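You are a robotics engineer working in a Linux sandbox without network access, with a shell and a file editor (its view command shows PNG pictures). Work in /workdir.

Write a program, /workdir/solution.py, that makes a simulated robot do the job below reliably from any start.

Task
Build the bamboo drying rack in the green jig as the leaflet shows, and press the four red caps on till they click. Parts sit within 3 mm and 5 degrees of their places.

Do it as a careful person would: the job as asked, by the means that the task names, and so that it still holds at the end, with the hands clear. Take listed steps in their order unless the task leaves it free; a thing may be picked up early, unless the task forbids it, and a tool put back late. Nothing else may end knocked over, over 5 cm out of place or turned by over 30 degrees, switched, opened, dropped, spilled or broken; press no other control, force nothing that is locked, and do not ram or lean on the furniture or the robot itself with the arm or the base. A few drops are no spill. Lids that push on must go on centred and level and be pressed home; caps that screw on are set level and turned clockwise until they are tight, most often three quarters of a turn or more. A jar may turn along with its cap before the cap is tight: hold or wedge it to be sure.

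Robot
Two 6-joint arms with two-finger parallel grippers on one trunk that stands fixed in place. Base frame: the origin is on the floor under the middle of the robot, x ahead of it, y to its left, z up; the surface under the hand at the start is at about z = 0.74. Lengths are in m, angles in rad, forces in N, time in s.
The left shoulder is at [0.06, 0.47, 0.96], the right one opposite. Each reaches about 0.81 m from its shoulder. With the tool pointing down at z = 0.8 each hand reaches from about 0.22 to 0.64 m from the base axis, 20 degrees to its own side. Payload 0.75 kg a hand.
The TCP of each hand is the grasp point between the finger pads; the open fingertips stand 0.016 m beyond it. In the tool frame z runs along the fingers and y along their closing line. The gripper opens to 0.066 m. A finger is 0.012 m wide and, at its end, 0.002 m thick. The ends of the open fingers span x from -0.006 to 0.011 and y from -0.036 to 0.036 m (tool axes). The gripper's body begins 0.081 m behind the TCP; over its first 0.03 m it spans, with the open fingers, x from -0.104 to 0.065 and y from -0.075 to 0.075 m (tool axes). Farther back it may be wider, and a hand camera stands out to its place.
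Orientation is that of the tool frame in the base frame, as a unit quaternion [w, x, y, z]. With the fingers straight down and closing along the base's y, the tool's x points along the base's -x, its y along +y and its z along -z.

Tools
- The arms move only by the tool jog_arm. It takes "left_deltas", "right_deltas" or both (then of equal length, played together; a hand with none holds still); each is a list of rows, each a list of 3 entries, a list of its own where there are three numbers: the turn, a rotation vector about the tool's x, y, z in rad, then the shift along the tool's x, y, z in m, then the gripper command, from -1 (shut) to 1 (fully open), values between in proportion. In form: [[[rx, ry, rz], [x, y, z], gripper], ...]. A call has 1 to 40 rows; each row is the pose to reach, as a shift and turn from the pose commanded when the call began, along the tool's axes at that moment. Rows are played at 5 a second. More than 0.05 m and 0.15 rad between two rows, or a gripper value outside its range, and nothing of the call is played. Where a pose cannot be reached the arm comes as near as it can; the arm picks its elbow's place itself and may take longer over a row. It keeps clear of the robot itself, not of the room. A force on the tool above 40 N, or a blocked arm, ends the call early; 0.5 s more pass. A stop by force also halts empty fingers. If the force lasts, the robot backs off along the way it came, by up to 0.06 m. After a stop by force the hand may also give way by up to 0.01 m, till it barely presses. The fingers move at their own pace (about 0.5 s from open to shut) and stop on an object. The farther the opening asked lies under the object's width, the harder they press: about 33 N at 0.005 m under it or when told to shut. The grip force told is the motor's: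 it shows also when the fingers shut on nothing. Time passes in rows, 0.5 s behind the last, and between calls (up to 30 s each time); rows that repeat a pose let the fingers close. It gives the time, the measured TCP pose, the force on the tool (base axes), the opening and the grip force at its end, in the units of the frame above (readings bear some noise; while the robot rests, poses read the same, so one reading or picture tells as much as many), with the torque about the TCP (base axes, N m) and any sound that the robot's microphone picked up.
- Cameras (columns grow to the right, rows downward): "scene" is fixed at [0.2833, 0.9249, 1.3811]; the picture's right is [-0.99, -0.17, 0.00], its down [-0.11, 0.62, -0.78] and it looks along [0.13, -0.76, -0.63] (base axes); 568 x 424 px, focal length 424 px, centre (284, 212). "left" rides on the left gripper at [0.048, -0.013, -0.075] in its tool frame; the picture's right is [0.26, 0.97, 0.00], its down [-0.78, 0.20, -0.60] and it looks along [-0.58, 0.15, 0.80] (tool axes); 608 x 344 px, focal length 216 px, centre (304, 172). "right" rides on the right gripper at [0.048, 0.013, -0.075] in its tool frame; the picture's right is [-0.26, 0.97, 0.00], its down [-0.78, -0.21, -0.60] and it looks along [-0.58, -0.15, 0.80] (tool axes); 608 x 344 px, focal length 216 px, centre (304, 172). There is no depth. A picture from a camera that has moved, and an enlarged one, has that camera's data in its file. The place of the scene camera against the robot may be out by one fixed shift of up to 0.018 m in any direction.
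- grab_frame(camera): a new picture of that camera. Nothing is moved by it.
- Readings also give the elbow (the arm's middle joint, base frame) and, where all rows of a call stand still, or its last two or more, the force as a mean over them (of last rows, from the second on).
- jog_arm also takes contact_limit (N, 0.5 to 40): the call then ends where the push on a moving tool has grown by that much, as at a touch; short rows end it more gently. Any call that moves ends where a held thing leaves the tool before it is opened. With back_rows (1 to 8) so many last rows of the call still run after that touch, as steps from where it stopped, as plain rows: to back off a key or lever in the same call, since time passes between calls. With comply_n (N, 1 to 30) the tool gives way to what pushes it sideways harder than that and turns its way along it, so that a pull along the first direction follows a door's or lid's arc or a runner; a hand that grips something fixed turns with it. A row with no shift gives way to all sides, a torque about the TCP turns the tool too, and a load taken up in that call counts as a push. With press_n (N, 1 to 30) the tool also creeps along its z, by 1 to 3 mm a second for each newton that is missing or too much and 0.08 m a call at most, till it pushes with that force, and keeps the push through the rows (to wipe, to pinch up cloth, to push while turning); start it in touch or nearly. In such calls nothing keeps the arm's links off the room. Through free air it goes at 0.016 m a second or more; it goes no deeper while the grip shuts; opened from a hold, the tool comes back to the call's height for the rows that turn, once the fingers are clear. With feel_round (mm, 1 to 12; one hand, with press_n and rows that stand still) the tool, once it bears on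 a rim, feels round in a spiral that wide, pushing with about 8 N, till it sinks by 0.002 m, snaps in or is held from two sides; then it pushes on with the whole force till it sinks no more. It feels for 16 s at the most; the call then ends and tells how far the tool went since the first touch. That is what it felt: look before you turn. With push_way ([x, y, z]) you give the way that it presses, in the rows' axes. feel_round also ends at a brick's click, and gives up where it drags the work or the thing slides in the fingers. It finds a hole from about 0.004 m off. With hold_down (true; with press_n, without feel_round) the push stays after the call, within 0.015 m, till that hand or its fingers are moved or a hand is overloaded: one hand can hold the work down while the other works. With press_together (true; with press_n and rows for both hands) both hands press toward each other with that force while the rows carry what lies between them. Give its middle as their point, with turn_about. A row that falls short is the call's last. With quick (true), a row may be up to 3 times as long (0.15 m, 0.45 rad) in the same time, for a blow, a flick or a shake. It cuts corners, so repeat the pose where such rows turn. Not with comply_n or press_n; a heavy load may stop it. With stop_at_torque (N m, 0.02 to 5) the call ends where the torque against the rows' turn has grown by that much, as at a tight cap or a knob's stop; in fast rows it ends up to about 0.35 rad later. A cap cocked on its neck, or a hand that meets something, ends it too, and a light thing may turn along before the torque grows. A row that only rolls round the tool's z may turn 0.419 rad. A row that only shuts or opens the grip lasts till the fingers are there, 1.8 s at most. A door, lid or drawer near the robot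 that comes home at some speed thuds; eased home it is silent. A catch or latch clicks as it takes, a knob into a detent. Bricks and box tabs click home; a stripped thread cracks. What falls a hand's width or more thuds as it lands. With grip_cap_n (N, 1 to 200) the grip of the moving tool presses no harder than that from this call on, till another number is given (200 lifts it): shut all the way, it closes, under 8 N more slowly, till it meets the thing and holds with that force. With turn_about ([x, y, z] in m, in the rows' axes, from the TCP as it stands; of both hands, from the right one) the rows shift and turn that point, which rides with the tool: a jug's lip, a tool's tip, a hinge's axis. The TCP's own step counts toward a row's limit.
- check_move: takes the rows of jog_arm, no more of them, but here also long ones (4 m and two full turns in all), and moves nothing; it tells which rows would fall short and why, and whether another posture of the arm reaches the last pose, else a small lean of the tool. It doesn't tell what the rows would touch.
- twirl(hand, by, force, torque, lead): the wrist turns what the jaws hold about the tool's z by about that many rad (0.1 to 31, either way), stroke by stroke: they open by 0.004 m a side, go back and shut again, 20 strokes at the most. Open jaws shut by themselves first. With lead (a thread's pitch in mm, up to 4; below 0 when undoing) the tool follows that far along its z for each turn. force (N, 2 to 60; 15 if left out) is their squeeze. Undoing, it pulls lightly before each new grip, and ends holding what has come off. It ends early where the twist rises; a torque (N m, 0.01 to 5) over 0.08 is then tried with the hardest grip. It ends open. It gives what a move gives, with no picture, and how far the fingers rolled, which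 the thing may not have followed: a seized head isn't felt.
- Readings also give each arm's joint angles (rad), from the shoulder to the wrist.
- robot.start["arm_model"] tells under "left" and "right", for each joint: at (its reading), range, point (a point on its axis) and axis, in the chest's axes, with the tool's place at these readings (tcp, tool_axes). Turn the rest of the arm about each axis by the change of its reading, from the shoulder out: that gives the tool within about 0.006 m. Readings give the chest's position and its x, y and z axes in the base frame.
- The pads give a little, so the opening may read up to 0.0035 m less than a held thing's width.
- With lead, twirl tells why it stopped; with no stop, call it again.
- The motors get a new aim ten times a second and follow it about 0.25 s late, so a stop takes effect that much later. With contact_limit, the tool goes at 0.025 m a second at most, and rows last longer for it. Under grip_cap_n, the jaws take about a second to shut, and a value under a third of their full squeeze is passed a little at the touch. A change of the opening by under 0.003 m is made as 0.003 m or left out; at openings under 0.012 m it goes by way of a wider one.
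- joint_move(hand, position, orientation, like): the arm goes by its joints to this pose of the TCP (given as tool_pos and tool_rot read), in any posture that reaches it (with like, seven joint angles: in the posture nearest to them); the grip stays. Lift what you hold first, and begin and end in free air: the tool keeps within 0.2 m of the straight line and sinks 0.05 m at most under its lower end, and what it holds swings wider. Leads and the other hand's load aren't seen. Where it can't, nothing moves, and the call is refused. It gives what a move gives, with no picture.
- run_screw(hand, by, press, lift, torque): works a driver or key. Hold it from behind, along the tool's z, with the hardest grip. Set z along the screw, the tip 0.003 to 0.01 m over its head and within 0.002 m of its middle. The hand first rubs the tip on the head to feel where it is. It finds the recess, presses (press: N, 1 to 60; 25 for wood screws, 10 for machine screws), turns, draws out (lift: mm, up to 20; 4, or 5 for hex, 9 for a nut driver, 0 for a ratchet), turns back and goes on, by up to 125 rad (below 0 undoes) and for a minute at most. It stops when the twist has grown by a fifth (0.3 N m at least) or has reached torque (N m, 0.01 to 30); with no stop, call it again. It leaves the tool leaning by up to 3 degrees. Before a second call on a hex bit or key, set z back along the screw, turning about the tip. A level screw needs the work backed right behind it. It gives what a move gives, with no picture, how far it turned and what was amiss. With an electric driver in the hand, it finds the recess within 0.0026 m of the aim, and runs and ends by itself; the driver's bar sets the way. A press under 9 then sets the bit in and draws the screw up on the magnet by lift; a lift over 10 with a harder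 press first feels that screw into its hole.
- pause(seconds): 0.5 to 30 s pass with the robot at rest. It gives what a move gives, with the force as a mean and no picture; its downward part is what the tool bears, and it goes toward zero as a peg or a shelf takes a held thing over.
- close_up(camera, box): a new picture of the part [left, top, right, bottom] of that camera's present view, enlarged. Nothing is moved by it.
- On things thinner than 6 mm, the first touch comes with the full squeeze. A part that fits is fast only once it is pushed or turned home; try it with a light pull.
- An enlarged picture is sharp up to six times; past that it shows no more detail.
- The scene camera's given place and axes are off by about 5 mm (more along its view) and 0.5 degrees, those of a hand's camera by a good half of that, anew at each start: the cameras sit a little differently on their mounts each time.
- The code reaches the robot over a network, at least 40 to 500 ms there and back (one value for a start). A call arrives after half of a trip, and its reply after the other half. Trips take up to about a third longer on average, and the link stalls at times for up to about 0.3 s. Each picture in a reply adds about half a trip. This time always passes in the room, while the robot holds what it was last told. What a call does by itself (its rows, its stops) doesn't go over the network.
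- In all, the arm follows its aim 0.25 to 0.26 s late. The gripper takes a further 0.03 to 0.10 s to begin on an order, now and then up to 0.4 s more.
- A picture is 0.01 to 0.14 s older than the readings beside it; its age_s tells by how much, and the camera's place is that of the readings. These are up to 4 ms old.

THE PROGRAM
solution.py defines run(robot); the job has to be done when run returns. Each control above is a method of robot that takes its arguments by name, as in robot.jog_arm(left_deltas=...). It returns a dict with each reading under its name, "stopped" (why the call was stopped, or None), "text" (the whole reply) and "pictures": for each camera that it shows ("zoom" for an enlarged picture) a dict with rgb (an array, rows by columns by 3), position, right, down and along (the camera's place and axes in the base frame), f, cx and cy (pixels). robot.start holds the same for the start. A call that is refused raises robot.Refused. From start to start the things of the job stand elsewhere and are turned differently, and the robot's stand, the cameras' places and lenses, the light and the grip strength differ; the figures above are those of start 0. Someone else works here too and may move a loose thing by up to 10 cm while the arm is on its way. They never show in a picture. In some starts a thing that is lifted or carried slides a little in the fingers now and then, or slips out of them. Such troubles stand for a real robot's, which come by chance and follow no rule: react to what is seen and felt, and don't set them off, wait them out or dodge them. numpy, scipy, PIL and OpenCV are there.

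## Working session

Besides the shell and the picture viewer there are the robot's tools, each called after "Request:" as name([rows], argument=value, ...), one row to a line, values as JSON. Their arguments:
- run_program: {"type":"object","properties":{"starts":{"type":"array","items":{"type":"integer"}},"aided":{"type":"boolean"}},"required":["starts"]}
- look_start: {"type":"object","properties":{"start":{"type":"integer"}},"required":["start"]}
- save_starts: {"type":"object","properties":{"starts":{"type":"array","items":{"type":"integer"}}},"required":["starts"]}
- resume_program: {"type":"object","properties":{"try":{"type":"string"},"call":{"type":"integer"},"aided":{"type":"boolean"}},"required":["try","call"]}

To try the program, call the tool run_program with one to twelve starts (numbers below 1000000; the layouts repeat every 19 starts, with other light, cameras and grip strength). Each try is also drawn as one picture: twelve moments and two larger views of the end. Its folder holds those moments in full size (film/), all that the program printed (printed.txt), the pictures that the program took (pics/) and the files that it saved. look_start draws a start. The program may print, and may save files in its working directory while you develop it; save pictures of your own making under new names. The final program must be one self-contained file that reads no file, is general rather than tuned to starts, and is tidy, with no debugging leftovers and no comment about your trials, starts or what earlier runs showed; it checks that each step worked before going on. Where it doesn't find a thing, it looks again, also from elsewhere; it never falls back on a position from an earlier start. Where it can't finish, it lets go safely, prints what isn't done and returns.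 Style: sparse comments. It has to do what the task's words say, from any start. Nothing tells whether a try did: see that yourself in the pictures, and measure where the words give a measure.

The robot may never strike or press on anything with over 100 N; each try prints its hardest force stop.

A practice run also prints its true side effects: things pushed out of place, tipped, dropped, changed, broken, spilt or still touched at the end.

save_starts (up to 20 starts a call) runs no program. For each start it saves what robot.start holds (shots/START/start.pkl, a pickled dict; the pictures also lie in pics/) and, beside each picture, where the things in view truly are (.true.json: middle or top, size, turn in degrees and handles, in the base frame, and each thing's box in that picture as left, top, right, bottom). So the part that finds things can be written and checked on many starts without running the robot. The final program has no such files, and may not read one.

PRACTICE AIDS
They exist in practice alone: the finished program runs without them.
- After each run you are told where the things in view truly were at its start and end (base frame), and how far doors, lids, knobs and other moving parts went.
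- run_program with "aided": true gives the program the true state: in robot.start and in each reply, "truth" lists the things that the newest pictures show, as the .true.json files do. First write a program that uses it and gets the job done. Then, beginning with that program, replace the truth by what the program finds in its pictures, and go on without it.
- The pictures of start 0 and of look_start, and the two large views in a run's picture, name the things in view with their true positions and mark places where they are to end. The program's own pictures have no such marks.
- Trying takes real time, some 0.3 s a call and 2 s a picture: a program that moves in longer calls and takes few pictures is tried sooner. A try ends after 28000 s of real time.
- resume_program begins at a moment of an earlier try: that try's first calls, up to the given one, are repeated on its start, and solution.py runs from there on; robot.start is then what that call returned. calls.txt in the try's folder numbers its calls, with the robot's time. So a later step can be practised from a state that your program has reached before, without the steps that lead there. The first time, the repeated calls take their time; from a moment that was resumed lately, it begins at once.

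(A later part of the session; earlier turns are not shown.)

View /workdir/pics/a.png

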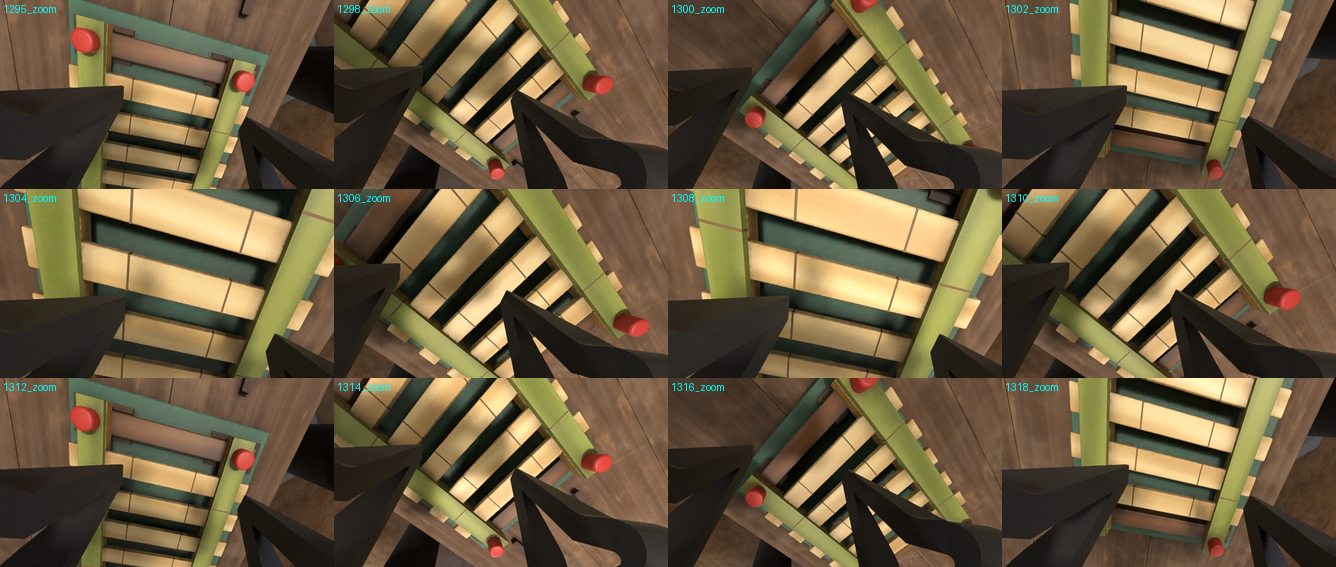

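```bash
cd /workdir && cat dev/src/i_build.py | sed -n 1,330p
```

```text
# ---------------------------------------------------------------- handling

# How far above its seat a part first meets what guides it in, and how far from its middle those guides are.
ENTRY = {"foot": 0.006, "rail": 0.036, "slat": 0.008, "cover": 0.02, "cap": 0.012}
GUIDE_X = {"rail": HOLE_X, "slat": DOWEL_X, "cover": HOLE_X, "cap": 0.0}
# A part that stops higher than this above its seat has not entered.
STUCK = {"rail": 0.008, "slat": 0.004, "cover": 0.0045, "cap": 0.008}
RUN_UP = 0.018
PINCH = TIP - [0, 0, 0.005]
PUSH = (0, 0.25, 0.5, 0.75, 1, 1, 1, 1, 1, 0.67, 0.33, 0, 0)
SWINGS = np.array([1, 1, -1, -1, 1, 1, -1, -1, 0]) * 1.2 * DEG
# A foot goes in with one corner first, and is pushed sideways only when its far end is down. Each stage has
# that corner's x, y and z in mm, the roll, pitch and yaw in degrees, and the push along x, y and z in N.
SLIDE = np.array([[(-2, -2.5, 2), (12, 2.3, 1), (0, 0, 0)],
                  [(1.5, -1.5, 1), (12, 2.3, 1), (5, 0, 0)],
                  [(1.5, -1.5, 0.5), (12, 0, 1), (4, 0, -2)],
                  [(1, 1, 0), (12, 0, 0), (1, 5, -1)],
                  [(0.5, 1.5, 0), (0, 0, 0), (0, 4, -3)],
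                  [(0, 0, 0), (0, 0, 0), (0, 0, -4)]])
# How a part may lie off between the pads: held firmly, pivoted, slid, and held by a dowel or by its corners.
FIRM = np.array([1.2 * MM, 0.5 * MM, 1 * MM, 1.2 * DEG, 0.7 * DEG, 0.4 * DEG])
PIVOTED = np.array([1.2 * MM, 0.5 * MM, 1.2 * MM, 1.2 * DEG, 6 * DEG, 0.4 * DEG])
SLID = np.array([10 * MM, 0.6 * MM, 4 * MM, 2 * DEG, 4 * DEG, 0.5 * DEG])
ASKEW = np.array([5 * MM, 5 * MM, 4 * MM, 12 * DEG, 6 * DEG, 4 * DEG])
CAP_HELD = [np.array([2.5 * MM, 0.4 * MM, 2.5 * MM, DEG, pitch * DEG, 0.4 * DEG]) for pitch in (0.7, 15)]
COCKED = np.cos(8 * DEG)
SEARCH = np.array([(0, 0), (1, 1), (-1, -1), (0, 0), (1, -1), (-1, 1)]) * MM


def clicked(arm):
    return max(arm.heard.rfind("snap"), arm.heard.rfind("click")) > arm.heard.rfind("pop")


def pinched(part, held, gap):
    """The pose in the hand, centred between the pads and squared up to them."""
    x, _, z = apply(inv(held), PINCH)
    if part.kind == "cap" or part.kind == "foot" and gap < 0.015:
        pinch, closing = [round(x / DOWEL_X) * DOWEL_X, 0, z], held[1, :3] * [1, 1, 0]
    else:
        pinch, closing = [x, 0, part.shape.height / 2], held[1, :3] * [0, 1, abs(held[1, 2]) > 0.15]
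    R = rot(np.cross(held[:3, :3] @ unit(closing), [0, 1, 0])) @ held[:3, :3]
    return pose(R, apply(held, pinch) * [1, 0, 1] - R @ pinch)


class Builder(Planner):
    """Takes, carries and seats the parts."""

    def __init__(self, robot):
        super().__init__(robot)
        self.held = None
        self.origin = None
        self.search = cycle(SEARCH)
        self.play = 1.2 * MM

    def target(self, kind, seat):
        """The seat, moved to suit the parts under it as they really lie."""
        T = self.jig @ seat
        if kind == "foot":
            return T
        if kind == "slat":
            guides = [apply(rail.T, [k * NOTCH_PITCH, 0, 0.008]) for rail in self.placed("rail") for k in range(-2, 3)]
        else:
            guides = [apply(foot.T, [x, 0, 0.05]) for foot in self.placed("foot") for x in (-DOWEL_X, DOWEL_X)]
        local = apply(inv(T), guides)
        if kind == "cap":
            return T @ shift(*local[norm(local[:, :2], axis=1).argmin(), :2])
        a, b = sorted(local[np.abs(local[:, 1]) < 0.02, :2].tolist())
        x, y = np.mean([a, b], axis=0)
        return T @ pose(rz(np.arctan2(b[1] - a[1], b[0] - a[0])), (x / 2 if kind == "slat" else x, y, 0))

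    def lower(self, arm, goal, entry=0.0, within=None):
        """Steers down to the entry above the goal, and lingers there until it is within so much sideways.

        Ends at a touch; returns the height that is left."""
        free, lingered, asked, last = 0.8 + 1.2 / norm(arm.tool[:2, 3] - arm.shoulder[:2]), 0, 0.0, None
        for _ in range(60):
            tool = arm.tool
            miss, turn = goal[:3, 3] - tool[:3, 3], rotvec(goal[:3, :3] @ tool[:3, :3].T)
            left = -miss[2]
            trace("lower", arm, miss, turn, free)
            if asked and last[0] - left > 0.7 * asked:
                free = max(free, min(arm.force[2], free + 0.7))
                arm.note_trail(last[1])
            elif arm.force[2] > free + (6 if last is None else 2.5):
                break
            aligned = within is None or lingered > 6 or norm(miss[:2]) + 0.07 * abs(turn[2]) < within
            if left < entry + 0.5 * MM or within and aligned and left < entry + 3 * MM:
                break
            asked, last = min(np.clip((left - entry) / 3, 1.5 * MM, 6 * MM), left + 0.3 * MM), (left, arm.q)
            if not aligned and left < entry + 4 * MM:
                asked, lingered = 0, lingered + 1
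            asked += np.clip(-arm.lag, 0, 4 * MM)
            arm.nudge(np.r_[0.6 * miss[:2], -asked], 0.6 * turn * (norm(turn) > 0.23 * DEG))
        return left

    def sink(self, arm, goal):
        """Goes straight down until it bears on something; returns the height that is left above the goal."""
        firm, last = 4 + 1.2 / norm(arm.tool[:2, 3] - arm.shoulder[:2]), np.inf
        for _ in range(20):
            left = arm.tool[2, 3] - goal[2, 3]
            trace("lower", arm, goal[:3, 3] - arm.tool[:3, 3], np.zeros(3), firm)
            if left < 0 or arm.force[2] > firm + 6 * (last - left > 1.5 * MM):
                break
            arm.nudge([0, 0, -np.clip(left / 2, 3 * MM, 6 * MM)])
            last = left
        return left

    def slide(self, arm, goal):
        """Steers sideways to the goal."""
        way = unit((goal - arm.tool)[:3, 3] * [1, 1, 0])
        arm.take_up(way)
        for _ in range(12):
            miss = (goal - arm.tool)[:3, 3] * [1, 1, 0]
            trace("lower", arm, goal[:3, 3] - arm.tool[:3, 3], np.zeros(3), 1)
            if miss @ way < 0.3 * MM:
                break
            arm.nudge(0.5 * miss + 0.2 * MM * way)

    def draw_out(self, arm, goal):
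        """Steers straight up to the goal, turning evenly on the way."""
        if norm((goal - arm.tool)[:2, 3]) > 1.5 * MM:
            self.slide(arm, goal)
        arm.take_up((0, 0, 1))
        for _ in range(30):
            miss = goal[:3, 3] - arm.tool[:3, 3]
            trace("lower", arm, miss, np.zeros(3), 0)
            if miss[2] < 0:
                break
            turn = rotvec(goal[:3, :3] @ arm.tool[:3, :3].T)
            arm.nudge(np.r_[0.6 * miss[:2], 3 * MM], turn * min(0.5, 4 * MM / miss[2]))

    def stir(self, arm, part, rim, held):
        """Bears lightly on the rim and circles wider and wider. Tells whether both ends dropped in, and the hold."""
        arm.nudge([0, 0, (rim - arm.tool @ held)[2, 3] - MM], rows=2)
        start, push = arm.command, arm.yielding(np.array([0, 0, -2.5]))
        out = unit((start[:3, 3] - arm.shoulder) * [1, 1, 0])
        axes = np.array([5 * MM * out, np.cross([0, 0, 9 * MM], out)])
        level = (rim @ inv(held))[2, 3]
        for lap in range(7):
            path = []
            for i, swing in enumerate(SWINGS * (part.kind != "cap")):
                t = lap + (i + 1) / len(SWINGS)
                step = min(t / 5, 1) * np.array([np.cos(np.pi * t), np.sin(np.pi * t)]) @ axes
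                path.append(moved(start, min(t, 1) * push + np.r_[step[:2], -0.5 * MM * t, 0, 0, swing]))
            arm.play(path)
            trace("peck", part.kind, "stirred", arm.tool[2, 3] - level)
            if arm.tool[2, 3] < level - 3.5 * MM:
                held = self.in_hand(arm, part, arm.picture())
                T = inv(rim) @ arm.tool @ held
                tilt = GUIDE_X[part.kind] * abs(T[2, 0])
                trace("peck", part.kind, "high end", T[2, 3] + tilt)
                if part.kind == "cap" and T[2, 2] < COCKED or tilt > 6 * MM and T[2, 3] + tilt > -2 * MM:
                    break
                if T[2, 3] + tilt < -2 * MM:
                    return True, held
        return False, held

    def check_hold(self, arm):
        if arm.gap < 0.003:
            raise Trouble(f"the {arm.hand} hand is empty")

    def check_place(self, arm, part):
        """Makes sure, from close by, that the part still lies where it was measured, and refines that."""
        view, shape, round_part = arm.picture(), part.shape, part.kind == "cap"
        others = nearby(self.things(part), part.T)
        spread = as_it_lies(np.array([0.0025 if round_part else 0.001, 0.0025, 0.001, 0.02, 0.005, 0.01]), part.T)
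        fit = Fit(shape, part.T, [view], spread, others, (5, 3, 1.5))
        colours = resemblance([view], crest(shape, fit.T), shape.material, (shape, fit.T), [])[1]
        colour, bare = colours[shape.material], colours[TABLE]
        if part.kind == "foot":
            colour, bare = max(colour, resemblance([view], shape.pegs, DOWEL, (shape, fit.T), [])[1][DOWEL], 0.3), 0
        off = (apply(fit.T, shape.core) - apply(part.T, shape.core)) * [1, 1, 0]
        gone = fit.share + colour < 0.75 or bare > 0.12 and fit.share < 0.88
        trace("pregrasp", part, fit, bare, colour)
        if not round_part:
            off -= np.outer(off @ part.T[:3, 0], part.T[:3, 0])
            slid = slid_along(view, shape, fit, others)
            if slid is not fit:
                gone, part.T = True, slid.T
        if gone or norm(off, axis=1).max() > 0.006:
            raise Trouble(f"a {part.kind} has been moved")
        part.T = shift(*off.mean(0)) @ part.T

    def rise(self, arm):
        arm.take_up((0, 0, 1))
        arm.move(shift(z=0.03) @ arm.tool, arm.raised(arm.tool, self.clear_height), pace=0.02)

    def bring(self, arm, goal):
        """Carries what the hand holds to the goal, well above the dowels; a foot held by its dowel hangs low."""
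        self.travel(arm, goal, self.clear_height + (0.055 if 0.003 < arm.gap < 0.015 else 0.015))

    def grasp(self, part, way):
        arm = way.arm
        self.take_over(arm)
        self.failed.append(as_gripped(part) @ way.grip)
        stacked = part.kind in THIN and not quarters(part.T) and 0.017 < part.T[2, 3] - self.table < 0.024
        for arm.opening in (way.opening, 2 * part.shape.bounds[1, 1] + 0.007):
            self.travel(arm, shift(z=0.03 + part.shape.height / 2) @ as_gripped(part) @ way.grip, self.clear_height)
            self.check_place(arm, part)
            if self.lower(arm, shift(z=2.5 * MM * stacked) @ as_gripped(part) @ way.grip) < 0.004:
                break
        else:
            raise Trouble(f"the fingers did not get round a {part.kind}")
        self.check_place(arm, part)
        arm.set_fingers(0)
        self.check_hold(arm)
        self.held, self.origin = pinched(part, inv(arm.tool) @ part.T, arm.gap), None
        trace("picked", arm, part, self.held)
        self.failed[-1] = way.end @ way.grip

    def pick(self, part, way):
        self.grasp(part, way)
        self.origin = way.arm.tool
        self.rise(way.arm)

    def in_hand(self, arm, part, view):
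        """Measures how the part lies between the fingers."""
        self.check_hold(arm)
        tool = view.tool()
        turn = pose(rz(np.arctan2(-self.held[1, 0], self.held[1, 1]) * (part.kind == "cap")))
        guess, others = tool @ self.held @ turn, nearby(self.things(part), tool)
        askew = part.kind != "cap" and (arm.gap < 0.015 or abs(self.held[1, 2]) > 0.15)
        pivot = apply(inv(guess) @ tool, PINCH)
        fit = firm = Fit(part.shape, guess, [view], FIRM, others, (4, 2, 1), pivot=pivot)
        trace("in_hand", "in_hand", fit, guess)
        wide, tilts = (12, 8, 4, 2, 1), (-4 * DEG, 4 * DEG) if part.kind in ("rail", "cover") else ()
        tries = [(ASKEW if askew else PIVOTED, wide, guess, 0.05)]
        tries += [(PIVOTED, (4, 2, 1), guess @ pose(ry(tilt), pivot) @ shift(*-pivot), 0.05) for tilt in tilts]
        tries += [(SLID, wide, guess @ shift(x), 0.2) for x in (0, -0.008, 0.008)]
        for spread, reaches, start, gain in tries:
            if fit.share + gain > 0.98:
                break
            loose = Fit(part.shape, guess, [view], spread, others, reaches, start, pivot=pivot)
            trace("in_hand", "   try %.0f" % (spread[0] * 1e3), loose, guess)
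            if loose.share > fit.share + gain and loose.support > fit.support + 4:
                fit = loose
                trace("in_hand", "LOOSE %.0f" % (spread[0] * 1e3), fit, guess)
        if fit.share < 0.35:
            raise Trouble(f"a {part.kind} has shifted in the hand")
        T = fit.T
        if part.kind == "cap":
            T = self.cap_in_hand(arm, shift(*apply(T, pivot) - apply(guess, pivot)) @ guess, pivot)
        held = inv(tool) @ T @ inv(turn)
        if fit is not firm or part.kind == "cap":
            self.held = pinched(part, held, arm.gap)
        return held

    def cap_in_hand(self, arm, guess, pivot):
        """Only an enlarged picture tells how near the camera a cap is, and whether it has turned between the pads."""
        cap = SHAPES["cap"]
        view = self.frame(arm, apply(guess, np.vstack([circle(0, 0.0095, z)[0] for z in (0, cap.height)])), 10)
        straight, turned = (Fit(cap, guess, [view], spread, reaches=(4, 2, 1), pivot=pivot) for spread in CAP_HELD)
        trace("in_hand", "   cap", straight, guess)
        trace("in_hand", "   cap turned", turned, guess)
        fit = turned if (inv(guess) @ turned.T)[2, 2] < COCKED and turned.share > straight.share - 0.05 else straight
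        return fit.T if fit.share > 0.6 else guess

    def let_go(self, arm, opening):
        self.failed.pop()
        arm.set_fingers(opening)
        self.rise(arm)

    def lay_down(self, part, way):
        arm = way.arm
        self.bring(arm, shift(z=0.07) @ way.end @ way.grip)
        held = self.in_hand(arm, part, arm.picture())
        flat = rolled(held, part.shape, -roll_of(way.end @ way.grip @ held)) if part.kind in THIN else held
        goal = way.end @ inv(flat)
        arm.move(shift(z=0.03) @ goal, pace=0.02)
        self.lower(arm, goal, 0.003)
        self.sink(arm, shift(z=-0.014) @ goal)
        part.T = arm.tool @ flat
        part.T[2, 3] = part.T[2, 3] if part.kind in THIN else way.end[2, 3]
        arm.take_up()
        self.let_go(arm, way.opening)

    def topple(self, part, way):
        """Sets a part that has tipped over on an edge, past its balance, and draws the fingers away."""
        arm, goal = way.arm, way.end @ toppling(part, way.turns) @ way.grip
        self.bring(arm, shift(z=0.05) @ goal)
        self.check_hold(arm)
        self.lower(arm, goal, 0.003)
        self.sink(arm, shift(z=-0.002) @ goal)
        arm.take_up()
        arm.set_fingers(arm.gap + 0.008)
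        arm.move(arm.tool @ shift(z=-0.025), pace=0.005)
        self.let_go(arm, arm.opening)
        part.T = lying(way.end, part.shape, quarters(part.T) - way.turns)

    def sight(self, arm, part):
        """One picture tells how the part lies in the hand and by how much its seat lies off."""
        view = arm.picture()
        held = self.in_hand(arm, part, view)
        off = self.anchor(view, part, held=[(part.shape, view.tool() @ held)])
        trace("anchor", off, self.jig, part, view.tool() @ held)
        return held, off

    def tipped(self, end, held, signs):
        """The tool's pose at each stage of sliding a foot in by the corner that has these signs."""
        corner, (x, y, _) = signs * [SHAPES["foot"].length / 2, HALF_WIDTH, 0], signs * DEG
        return [end @ pose(rz(x * signs[1] * yaw) @ ry(x * pitch) @ rx(-y * roll), corner + signs * at * MM)
                @ shift(*-corner) @ inv(held) for at, (roll, pitch, yaw), _ in SLIDE]

    def slide_in(self, arm, part, end, held):
        """Sets one corner of a foot into the pocket, slides it up to the walls and lays it flat."""
        corners = [np.array([1 if inv(held)[0, 3] > 0 else -1, side, 1]) for side in (-1, 1)]
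        starts = np.array([self.tipped(end, held, signs)[0] for signs in corners])
        best = np.argmin(arm.effort(starts) + self.doubt(starts))
        self.failed.insert(0, starts[best])
        arm.move(shift(z=0.006 + RUN_UP) @ starts[best], pace=0.015)
        held, off = self.sight(arm, part)
        path = self.tipped(off @ end, held, corners[best])
        self.lower(arm, path[0])
        self.origin = None
        for T, (_, _, push) in zip(path[1:], SLIDE[1:]):
            arm.glide(arm.motor_pose(T, end[:3, :3] @ (corners[best] * push))[0], (0.25, 0.5, 0.75, 1, 1))
            trace("slide", arm, T)
        return inv(off) @ arm.tool @ held

    def press(self, arm, goal):
        """Pushes straight down, harder and harder, till the cap clicks.

        Each push begins and ends in one call, since nothing is heard between calls."""
        for push in (9, 13, 17, 22, 27, 32):
            if clicked(arm) or arm.tool[2, 3] < goal[2, 3] - 3 * MM:
                break
            T = shift(z=arm.tool[2, 3] - goal[2, 3]) @ goal
            rest, pushed = (arm.motor_pose(T, [0, 0, -force])[0] for force in (2, push))
```

```bash
cd /workdir && cat dev/src/i_build.py | sed -n 331,640p
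```

```text
            arm.play([rest @ twist(untwist(inv(rest) @ pushed) * t) for t in PUSH])
            trace("press", arm, goal)

    def insert(self, arm, part, end, held):
        """Lowers the part into its seat; where it stays on the rim, lifts it and tries again."""
        kind, entry, origin = part.kind, ENTRY[part.kind], self.origin
        arm.heard = ""
        for aside in (np.zeros(2), next(self.search), next(self.search)):
            above = shift(z=entry + RUN_UP) @ end @ inv(held)
            arm.move(shift(z=0.02) @ above, above, pace=0.01)
            held, off = self.sight(arm, part)
            seat = off @ end
            aside = aside - 0.4 * MM * unit(arm.tool[:2, 3] - arm.shoulder[:2])
            self.lower(arm, shift(*aside) @ seat @ inv(held), entry + 0.5 * MM, MM)
            self.origin = None
            entered, held = self.stir(arm, part, shift(z=entry) @ seat, held)
            goal = shift(z=2 * MM * (kind == "cover")) @ seat @ inv(held)
            if entered:
                arm.take_up((0, 0, -1))
                left = self.lower(arm, goal, 1 * MM)
                if left > (4 if kind == "cap" else 2) * MM:
                    left = self.sink(arm, goal)
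                trace("peck", kind, "in", left)
                entered = left < STUCK[kind]
                if kind == "cap":
                    arm.take_up()
                    held = self.in_hand(arm, part, arm.picture())
                    T = inv(seat) @ arm.tool @ held
                    entered = entered and T[2, 2] > COCKED and norm(T[:2, 3]) < 5 * MM
            if entered or clicked(arm):
                if kind == "cap":
                    self.press(arm, goal)
                return inv(off) @ arm.tool @ held
            self.draw_out(arm, shift(z=entry + 2 * MM) @ arm.tool if kind == "cap" else shift(z=entry + 6 * MM) @ goal)
            self.origin = origin
        raise Trouble(f"a {kind} did not go in")

    def centre(self, arm, part, end):
        """Slides a slat along its notches to the middle."""
        held, along = inv(arm.tool) @ part.T, end[:3, 0]
        goal = shift(*(end - part.T)[:3, 3] @ along * along) @ arm.tool
        for left in range(4, -1, -1):
            if (arm.tool - goal)[2, 3] > 2.5 * MM:
                arm.take_up((0, 0, -1))
                self.lower(arm, goal, MM)
            arm.take_up()
            miss = (end - arm.tool @ held)[:3, 3] @ along
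            trace("lower", arm, miss * along, np.zeros(3), 2)
            if not left or abs(miss) < 0.7 * MM:
                break
            self.slide(arm, shift(*miss * along) @ arm.tool)
        return arm.tool @ held

    def fit_in(self, part, way, seat):
        arm = way.arm
        self.bring(arm, shift(z=ENTRY[part.kind] + 0.05) @ way.end @ inv(self.held))
        held = self.in_hand(arm, part, arm.picture())
        part.T = (self.slide_in if part.kind == "foot" else self.insert)(arm, part, way.end, held)
        if part.kind == "slat":
            part.T = self.centre(arm, part, way.end)
        else:
            arm.take_up()
        trace("seated", arm, part, way.end)
        self.let_go(arm, min(way.opening, 0.04))
        if part.kind == "cap" and clicked(arm):
            part.seat = seat

    def press_home(self, arm, part, target):
        """Presses with the shut fingertips on a cap that stands on its dowel; tells whether it is home."""
        tools = target @ shift(z=0.013) @ grips("cap")[0]
        goal = tools[(grips("cap")[1] + arm.effort(tools)).argmin()]
        self.take_over(arm)
        arm.opening, arm.heard = 0, ""
        self.travel(arm, shift(z=0.03) @ goal, self.clear_height)
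        self.lower(arm, goal)
        self.press(arm, goal)
        self.rise(arm)
        if not clicked(arm):
            self.measure(part, self.views_of(arm, part))
        return clicked(arm) or norm((part.T - target)[:3, 3]) < 4 * MM

    def sits(self, part, seat, lengthwise):
        T = inv(self.jig @ seat) @ part.T
        x, y, z = np.abs(T[:3, 3])
        half = part.shape.length / 2
        highest = T[2, 3] + half * abs(T[2, 0]) + HALF_WIDTH * abs(T[2, 1])
        return x < lengthwise and max(y + half * abs(T[1, 0]), z, highest) < 3.5 * MM

    def refine(self, part, guess, views):
        """Fits a part that is known to lie flat in its seat."""
        spread = np.array([(3 if part.kind == "slat" else 0.7) * MM, 0.7 * MM, 0.2 * MM, 0.002, 0.001, 0.004])
        others = nearby(self.things(part), guess)
        part.T = Fit(part.shape, guess, views, spread, others, (2, 1), part.T, 0.2 * MM).T

    def judge(self, part, seat, views, play):
        """Measures a part that lies at the seat; it counts as placed if it sits there, a slat within that play."""
        left_at, part.seat = part.T, None
        part.T = target = min(variants(part.kind, self.target(part.kind, seat)), key=lambda T: norm(T - left_at))
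        self.measure(part, views, left_at, slack=0.35 * MM)
        if self.sits(part, seat, max(play, 3.5 * MM)):
            self.refine(part, target, views)
            if part.kind != "slat" or abs((inv(target) @ part.T)[0, 3]) < play:
                part.seat = seat
        trace("verify", self, part, seat)

    def follow_guides(self, views):
        """Feet and rails have some play, so they are measured again."""
        for part in self.placed("foot") + self.placed("rail"):
            self.refine(part, part.T, views)

    def verify(self, arm, part, seat):
        views = self.views_of(arm, part)
        for view in views:
            self.anchor(view, part)
        self.judge(part, seat, views, self.play)
        if part.placed and part.kind in ("rail", "slat", "cover"):
            self.follow_guides(views)

    def review(self):
        """Looks the rack over; a slat or a top part that has left its seat counts as loose again."""
        placed = [part for kind in SHAPES for part in self.placed(kind)]
        if not placed:
            return
        arm, views = self.nearest_arm(self.jig[:3, 3]), []
        for side in (-1, 1):
            half = [(x, side * y, 0.03) for x in np.linspace(-0.1, 0.1, 6) for y in np.linspace(0, 0.135, 4)]
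            views += self.look_twice(arm, apply(self.jig, half), -side * self.jig[:3, 1], 0.22)
        for view in views:
            self.anchor(view, *placed)
        self.follow_guides(views)
        kind = placed[-1].kind if self.open_seats() else "slat"
        centre_later = kind == "slat" and any(other == "slat" for other, _ in self.open_seats())
        for part in self.placed(kind) if kind != "cap" else ():
            with suppress(Trouble):
                self.judge(part, part.seat, views, 8 * MM if centre_later else self.play)

    def choose(self, kind, target):
        """The part to take next, and the way if it can go straight to the target."""
        def rank(way, part):
            return way.cost if way else 100 + self.tries(part) + norm(part.middle - target[:3, 3])

        for wide in (None, False, True):
            if wide is not None:
                self.survey(wide, [(kind, target)])
            if self.loose(kind):
                parts = [part for part in self.loose(kind) if overlap(target, part.T, kind)] or self.loose(kind)
                return min(((self.direct(part, target), part) for part in parts), key=lambda pair: rank(*pair))
        raise Missing(f"no {kind} was found")

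    def step(self, kind, seat):
        """Brings one part a step nearer to the seat."""
        target = self.target(kind, seat)
        way, part = self.choose(kind, target)
        arm = way.arm if way else self.nearest_arm(part.middle)
        if kind != "cap" and norm(part.T[:3, 3] - target[:3, 3]) < 0.005:
            self.verify(arm, part, seat)
        else:
            self.measure(part, self.views_of(arm, part, heading(part.T @ way.grip) + np.pi if way else None))
        if kind == "cap" and norm(part.T[:2, 3] - target[:2, 3]) < 0.008 and self.press_home(arm, part, target):
            part.T, part.seat = target, seat
        if part.placed:
            return
        way = self.direct(part, target, self.grip_costs(part))
        trace("way", part, way, "direct")
        if way and kind == "slat" and self.sits(part, seat, 0.012):
            self.grasp(part, way)
            part.T = self.centre(way.arm, part, way.end)
            self.let_go(way.arm, min(way.opening, 0.04))
        elif kind == "slat" and self.placed("cover"):
            raise Missing("a slat is out of place under the covers")
        elif way:
            self.dead_ends.clear()
            self.pick(part, way)
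            self.fit_in(part, way, seat)
        else:
            self.pass_on(part, target)
        if way and kind != "cap":
            self.verify(way.arm, part, seat)

    def draw(self, part, way):
        self.grasp(part, way)
        if part.kind == "cap":
            way.arm.move(way.end @ way.grip, pace=0.005)
        part.T = pose(rz(heading(way.end)), np.r_[way.end[:2, 3], part.T[2, 3]])
        self.let_go(way.arm, way.opening)

    def shove(self, part, way):
        """Sets the shut fingertips down behind the part and steers them along the table."""
        arm, start, goal = way.arm, part.T @ way.grip, way.end @ way.grip
        self.take_over(arm)
        self.failed.append(start)
        arm.opening = 0
        self.travel(arm, shift(z=0.04) @ start, self.clear_height)
        if self.lower(arm, start) > 0.004:
            raise Trouble(f"the fingers did not get behind a {part.kind}")
        forward = unit((goal - start)[:3, 3])
        arm.take_up(forward)
        for _ in range(int(norm(goal - start) / 0.006) + 6):
            miss, turn = (goal - arm.tool)[:3, 3], rotvec(goal[:3, :3] @ arm.tool[:3, :3].T)
            trace("lower", arm, miss, turn, 3)
            if miss @ forward < 2 * MM or (arm.command - arm.tool)[:3, 3] @ forward > 0.018:
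                break
            arm.nudge(0.006 * forward + 0.5 * (miss - miss @ forward * forward), 0.5 * turn)
        part.T = shift(*(arm.tool - goal)[:2, 3]) @ way.end
        arm.take_up()
        self.rise(arm)

    def pass_on(self, part, target):
        way = self.tries(part) % 2 == 0 and (self.way_out(part) or self.way_in(part))
        trace("way", part, way, "aside")
        if way or abs(roll_of(part.T)) < 12 * DEG:
            self.dead_ends.append(part.T)
        if way:
            return self.draw(part, way)
        way = self.detour(part, target, self.grip_costs(part))
        trace("way", part, way, "relay")
        if way:
            self.pick(part, way)
            return (self.topple if quarters(part.T) else self.lay_down)(part, way)
        way = self.way_clear(part)
        trace("way", part, way, "shove")
        if way is None:
            raise Trouble(f"a {part.kind} is out of reach")
        self.shove(part, way)

    def fetch_ahead(self):
        """Brings near those caps that the rack would put out of reach."""
        for part in self.loose("cap") * 3:
            if self.carry(part, part.T, variants("cap", part.T), later=True):
                continue
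            try:
                self.measure(part, self.views_of(self.nearest_arm(part.middle), part))
                self.pass_on(part, self.jig @ SEATS[-1][1])
            except Trouble as trouble:
                print(f"Trouble: {trouble}.")
                self.free_hands()

    def free_hands(self):
        """Puts back what is still held, unless it has entered its seat; opens both hands and raises them."""
        for arm in self.arms.values():
            for attempt in range(4):
                try:
                    if arm.opening == 0 and arm.gap > 0.003 and self.origin is not None and attempt < 2:
                        self.bring(arm, shift(z=0.04) @ self.origin)
                        self.lower(arm, self.origin)
                    if arm.opening == 0:
                        arm.set_fingers(0.04)
                    if arm.tool[2, 3] < self.clear_height - 0.02:
                        arm.nudge([0, 0, self.clear_height - arm.command[2, 3]], rows=8)
                    break
                except Trouble as trouble:
                    print(f"Trouble: {trouble}.")

    def open_seats(self, count=None):
        return [(kind, seat) for kind, seat in SEATS[:count] if not any(part.seat is seat for part in self.parts)]

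    def fill(self, count):
        """Fills the first so many seats in their order."""
        tries, lost = Counter(), False
        while self.open_seats(count):
            kind, seat = self.open_seats(count)[0]
            tries[id(seat)] += 1
            if tries[id(seat)] > 12:
                raise Missing(f"a {kind} could not be seated")
            try:
                if lost:
                    self.free_hands()
                    self.review()
                    self.survey(expected=[(kind, self.jig @ seat)])
                lost = False
                self.step(*self.open_seats(count)[0])
            except Trouble as trouble:
                print(f"Trouble: {trouble}.")
                lost = True

    def persist(self, action):
        for _ in range(3):
            try:
                return action()
            except Trouble as trouble:
                print(f"Trouble: {trouble}.")
                self.free_hands()
        return action()

    def build(self):
        for action in (self.find_jig, self.calibrate, self.survey, self.fetch_ahead):
            self.persist(action)
        for count in (sum(kind in ("foot", "rail", "slat") for kind, _ in SEATS), len(SEATS)):
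            for self.play in np.array([1.3, 1.6, 1.9, 2.2]) * MM:
                self.fill(count)
                self.persist(self.review)
                if not self.open_seats(count):
                    break
        self.fill(len(SEATS))


def run(robot):
    builder = Builder(robot)
    try:
        builder.build()
    except (Trouble, Missing, ValueError) as trouble:
        print(f"Stopped: {trouble}.")
        builder.free_hands()
    for retreat in (builder.park, builder.go_home):
        for arm in builder.arms.values():
            with suppress(Trouble):
                retreat(arm)
    left = [kind for kind, _ in builder.open_seats()]
    print(f"Not in place: {', '.join(left)}." if left else "The rack is built.")
```

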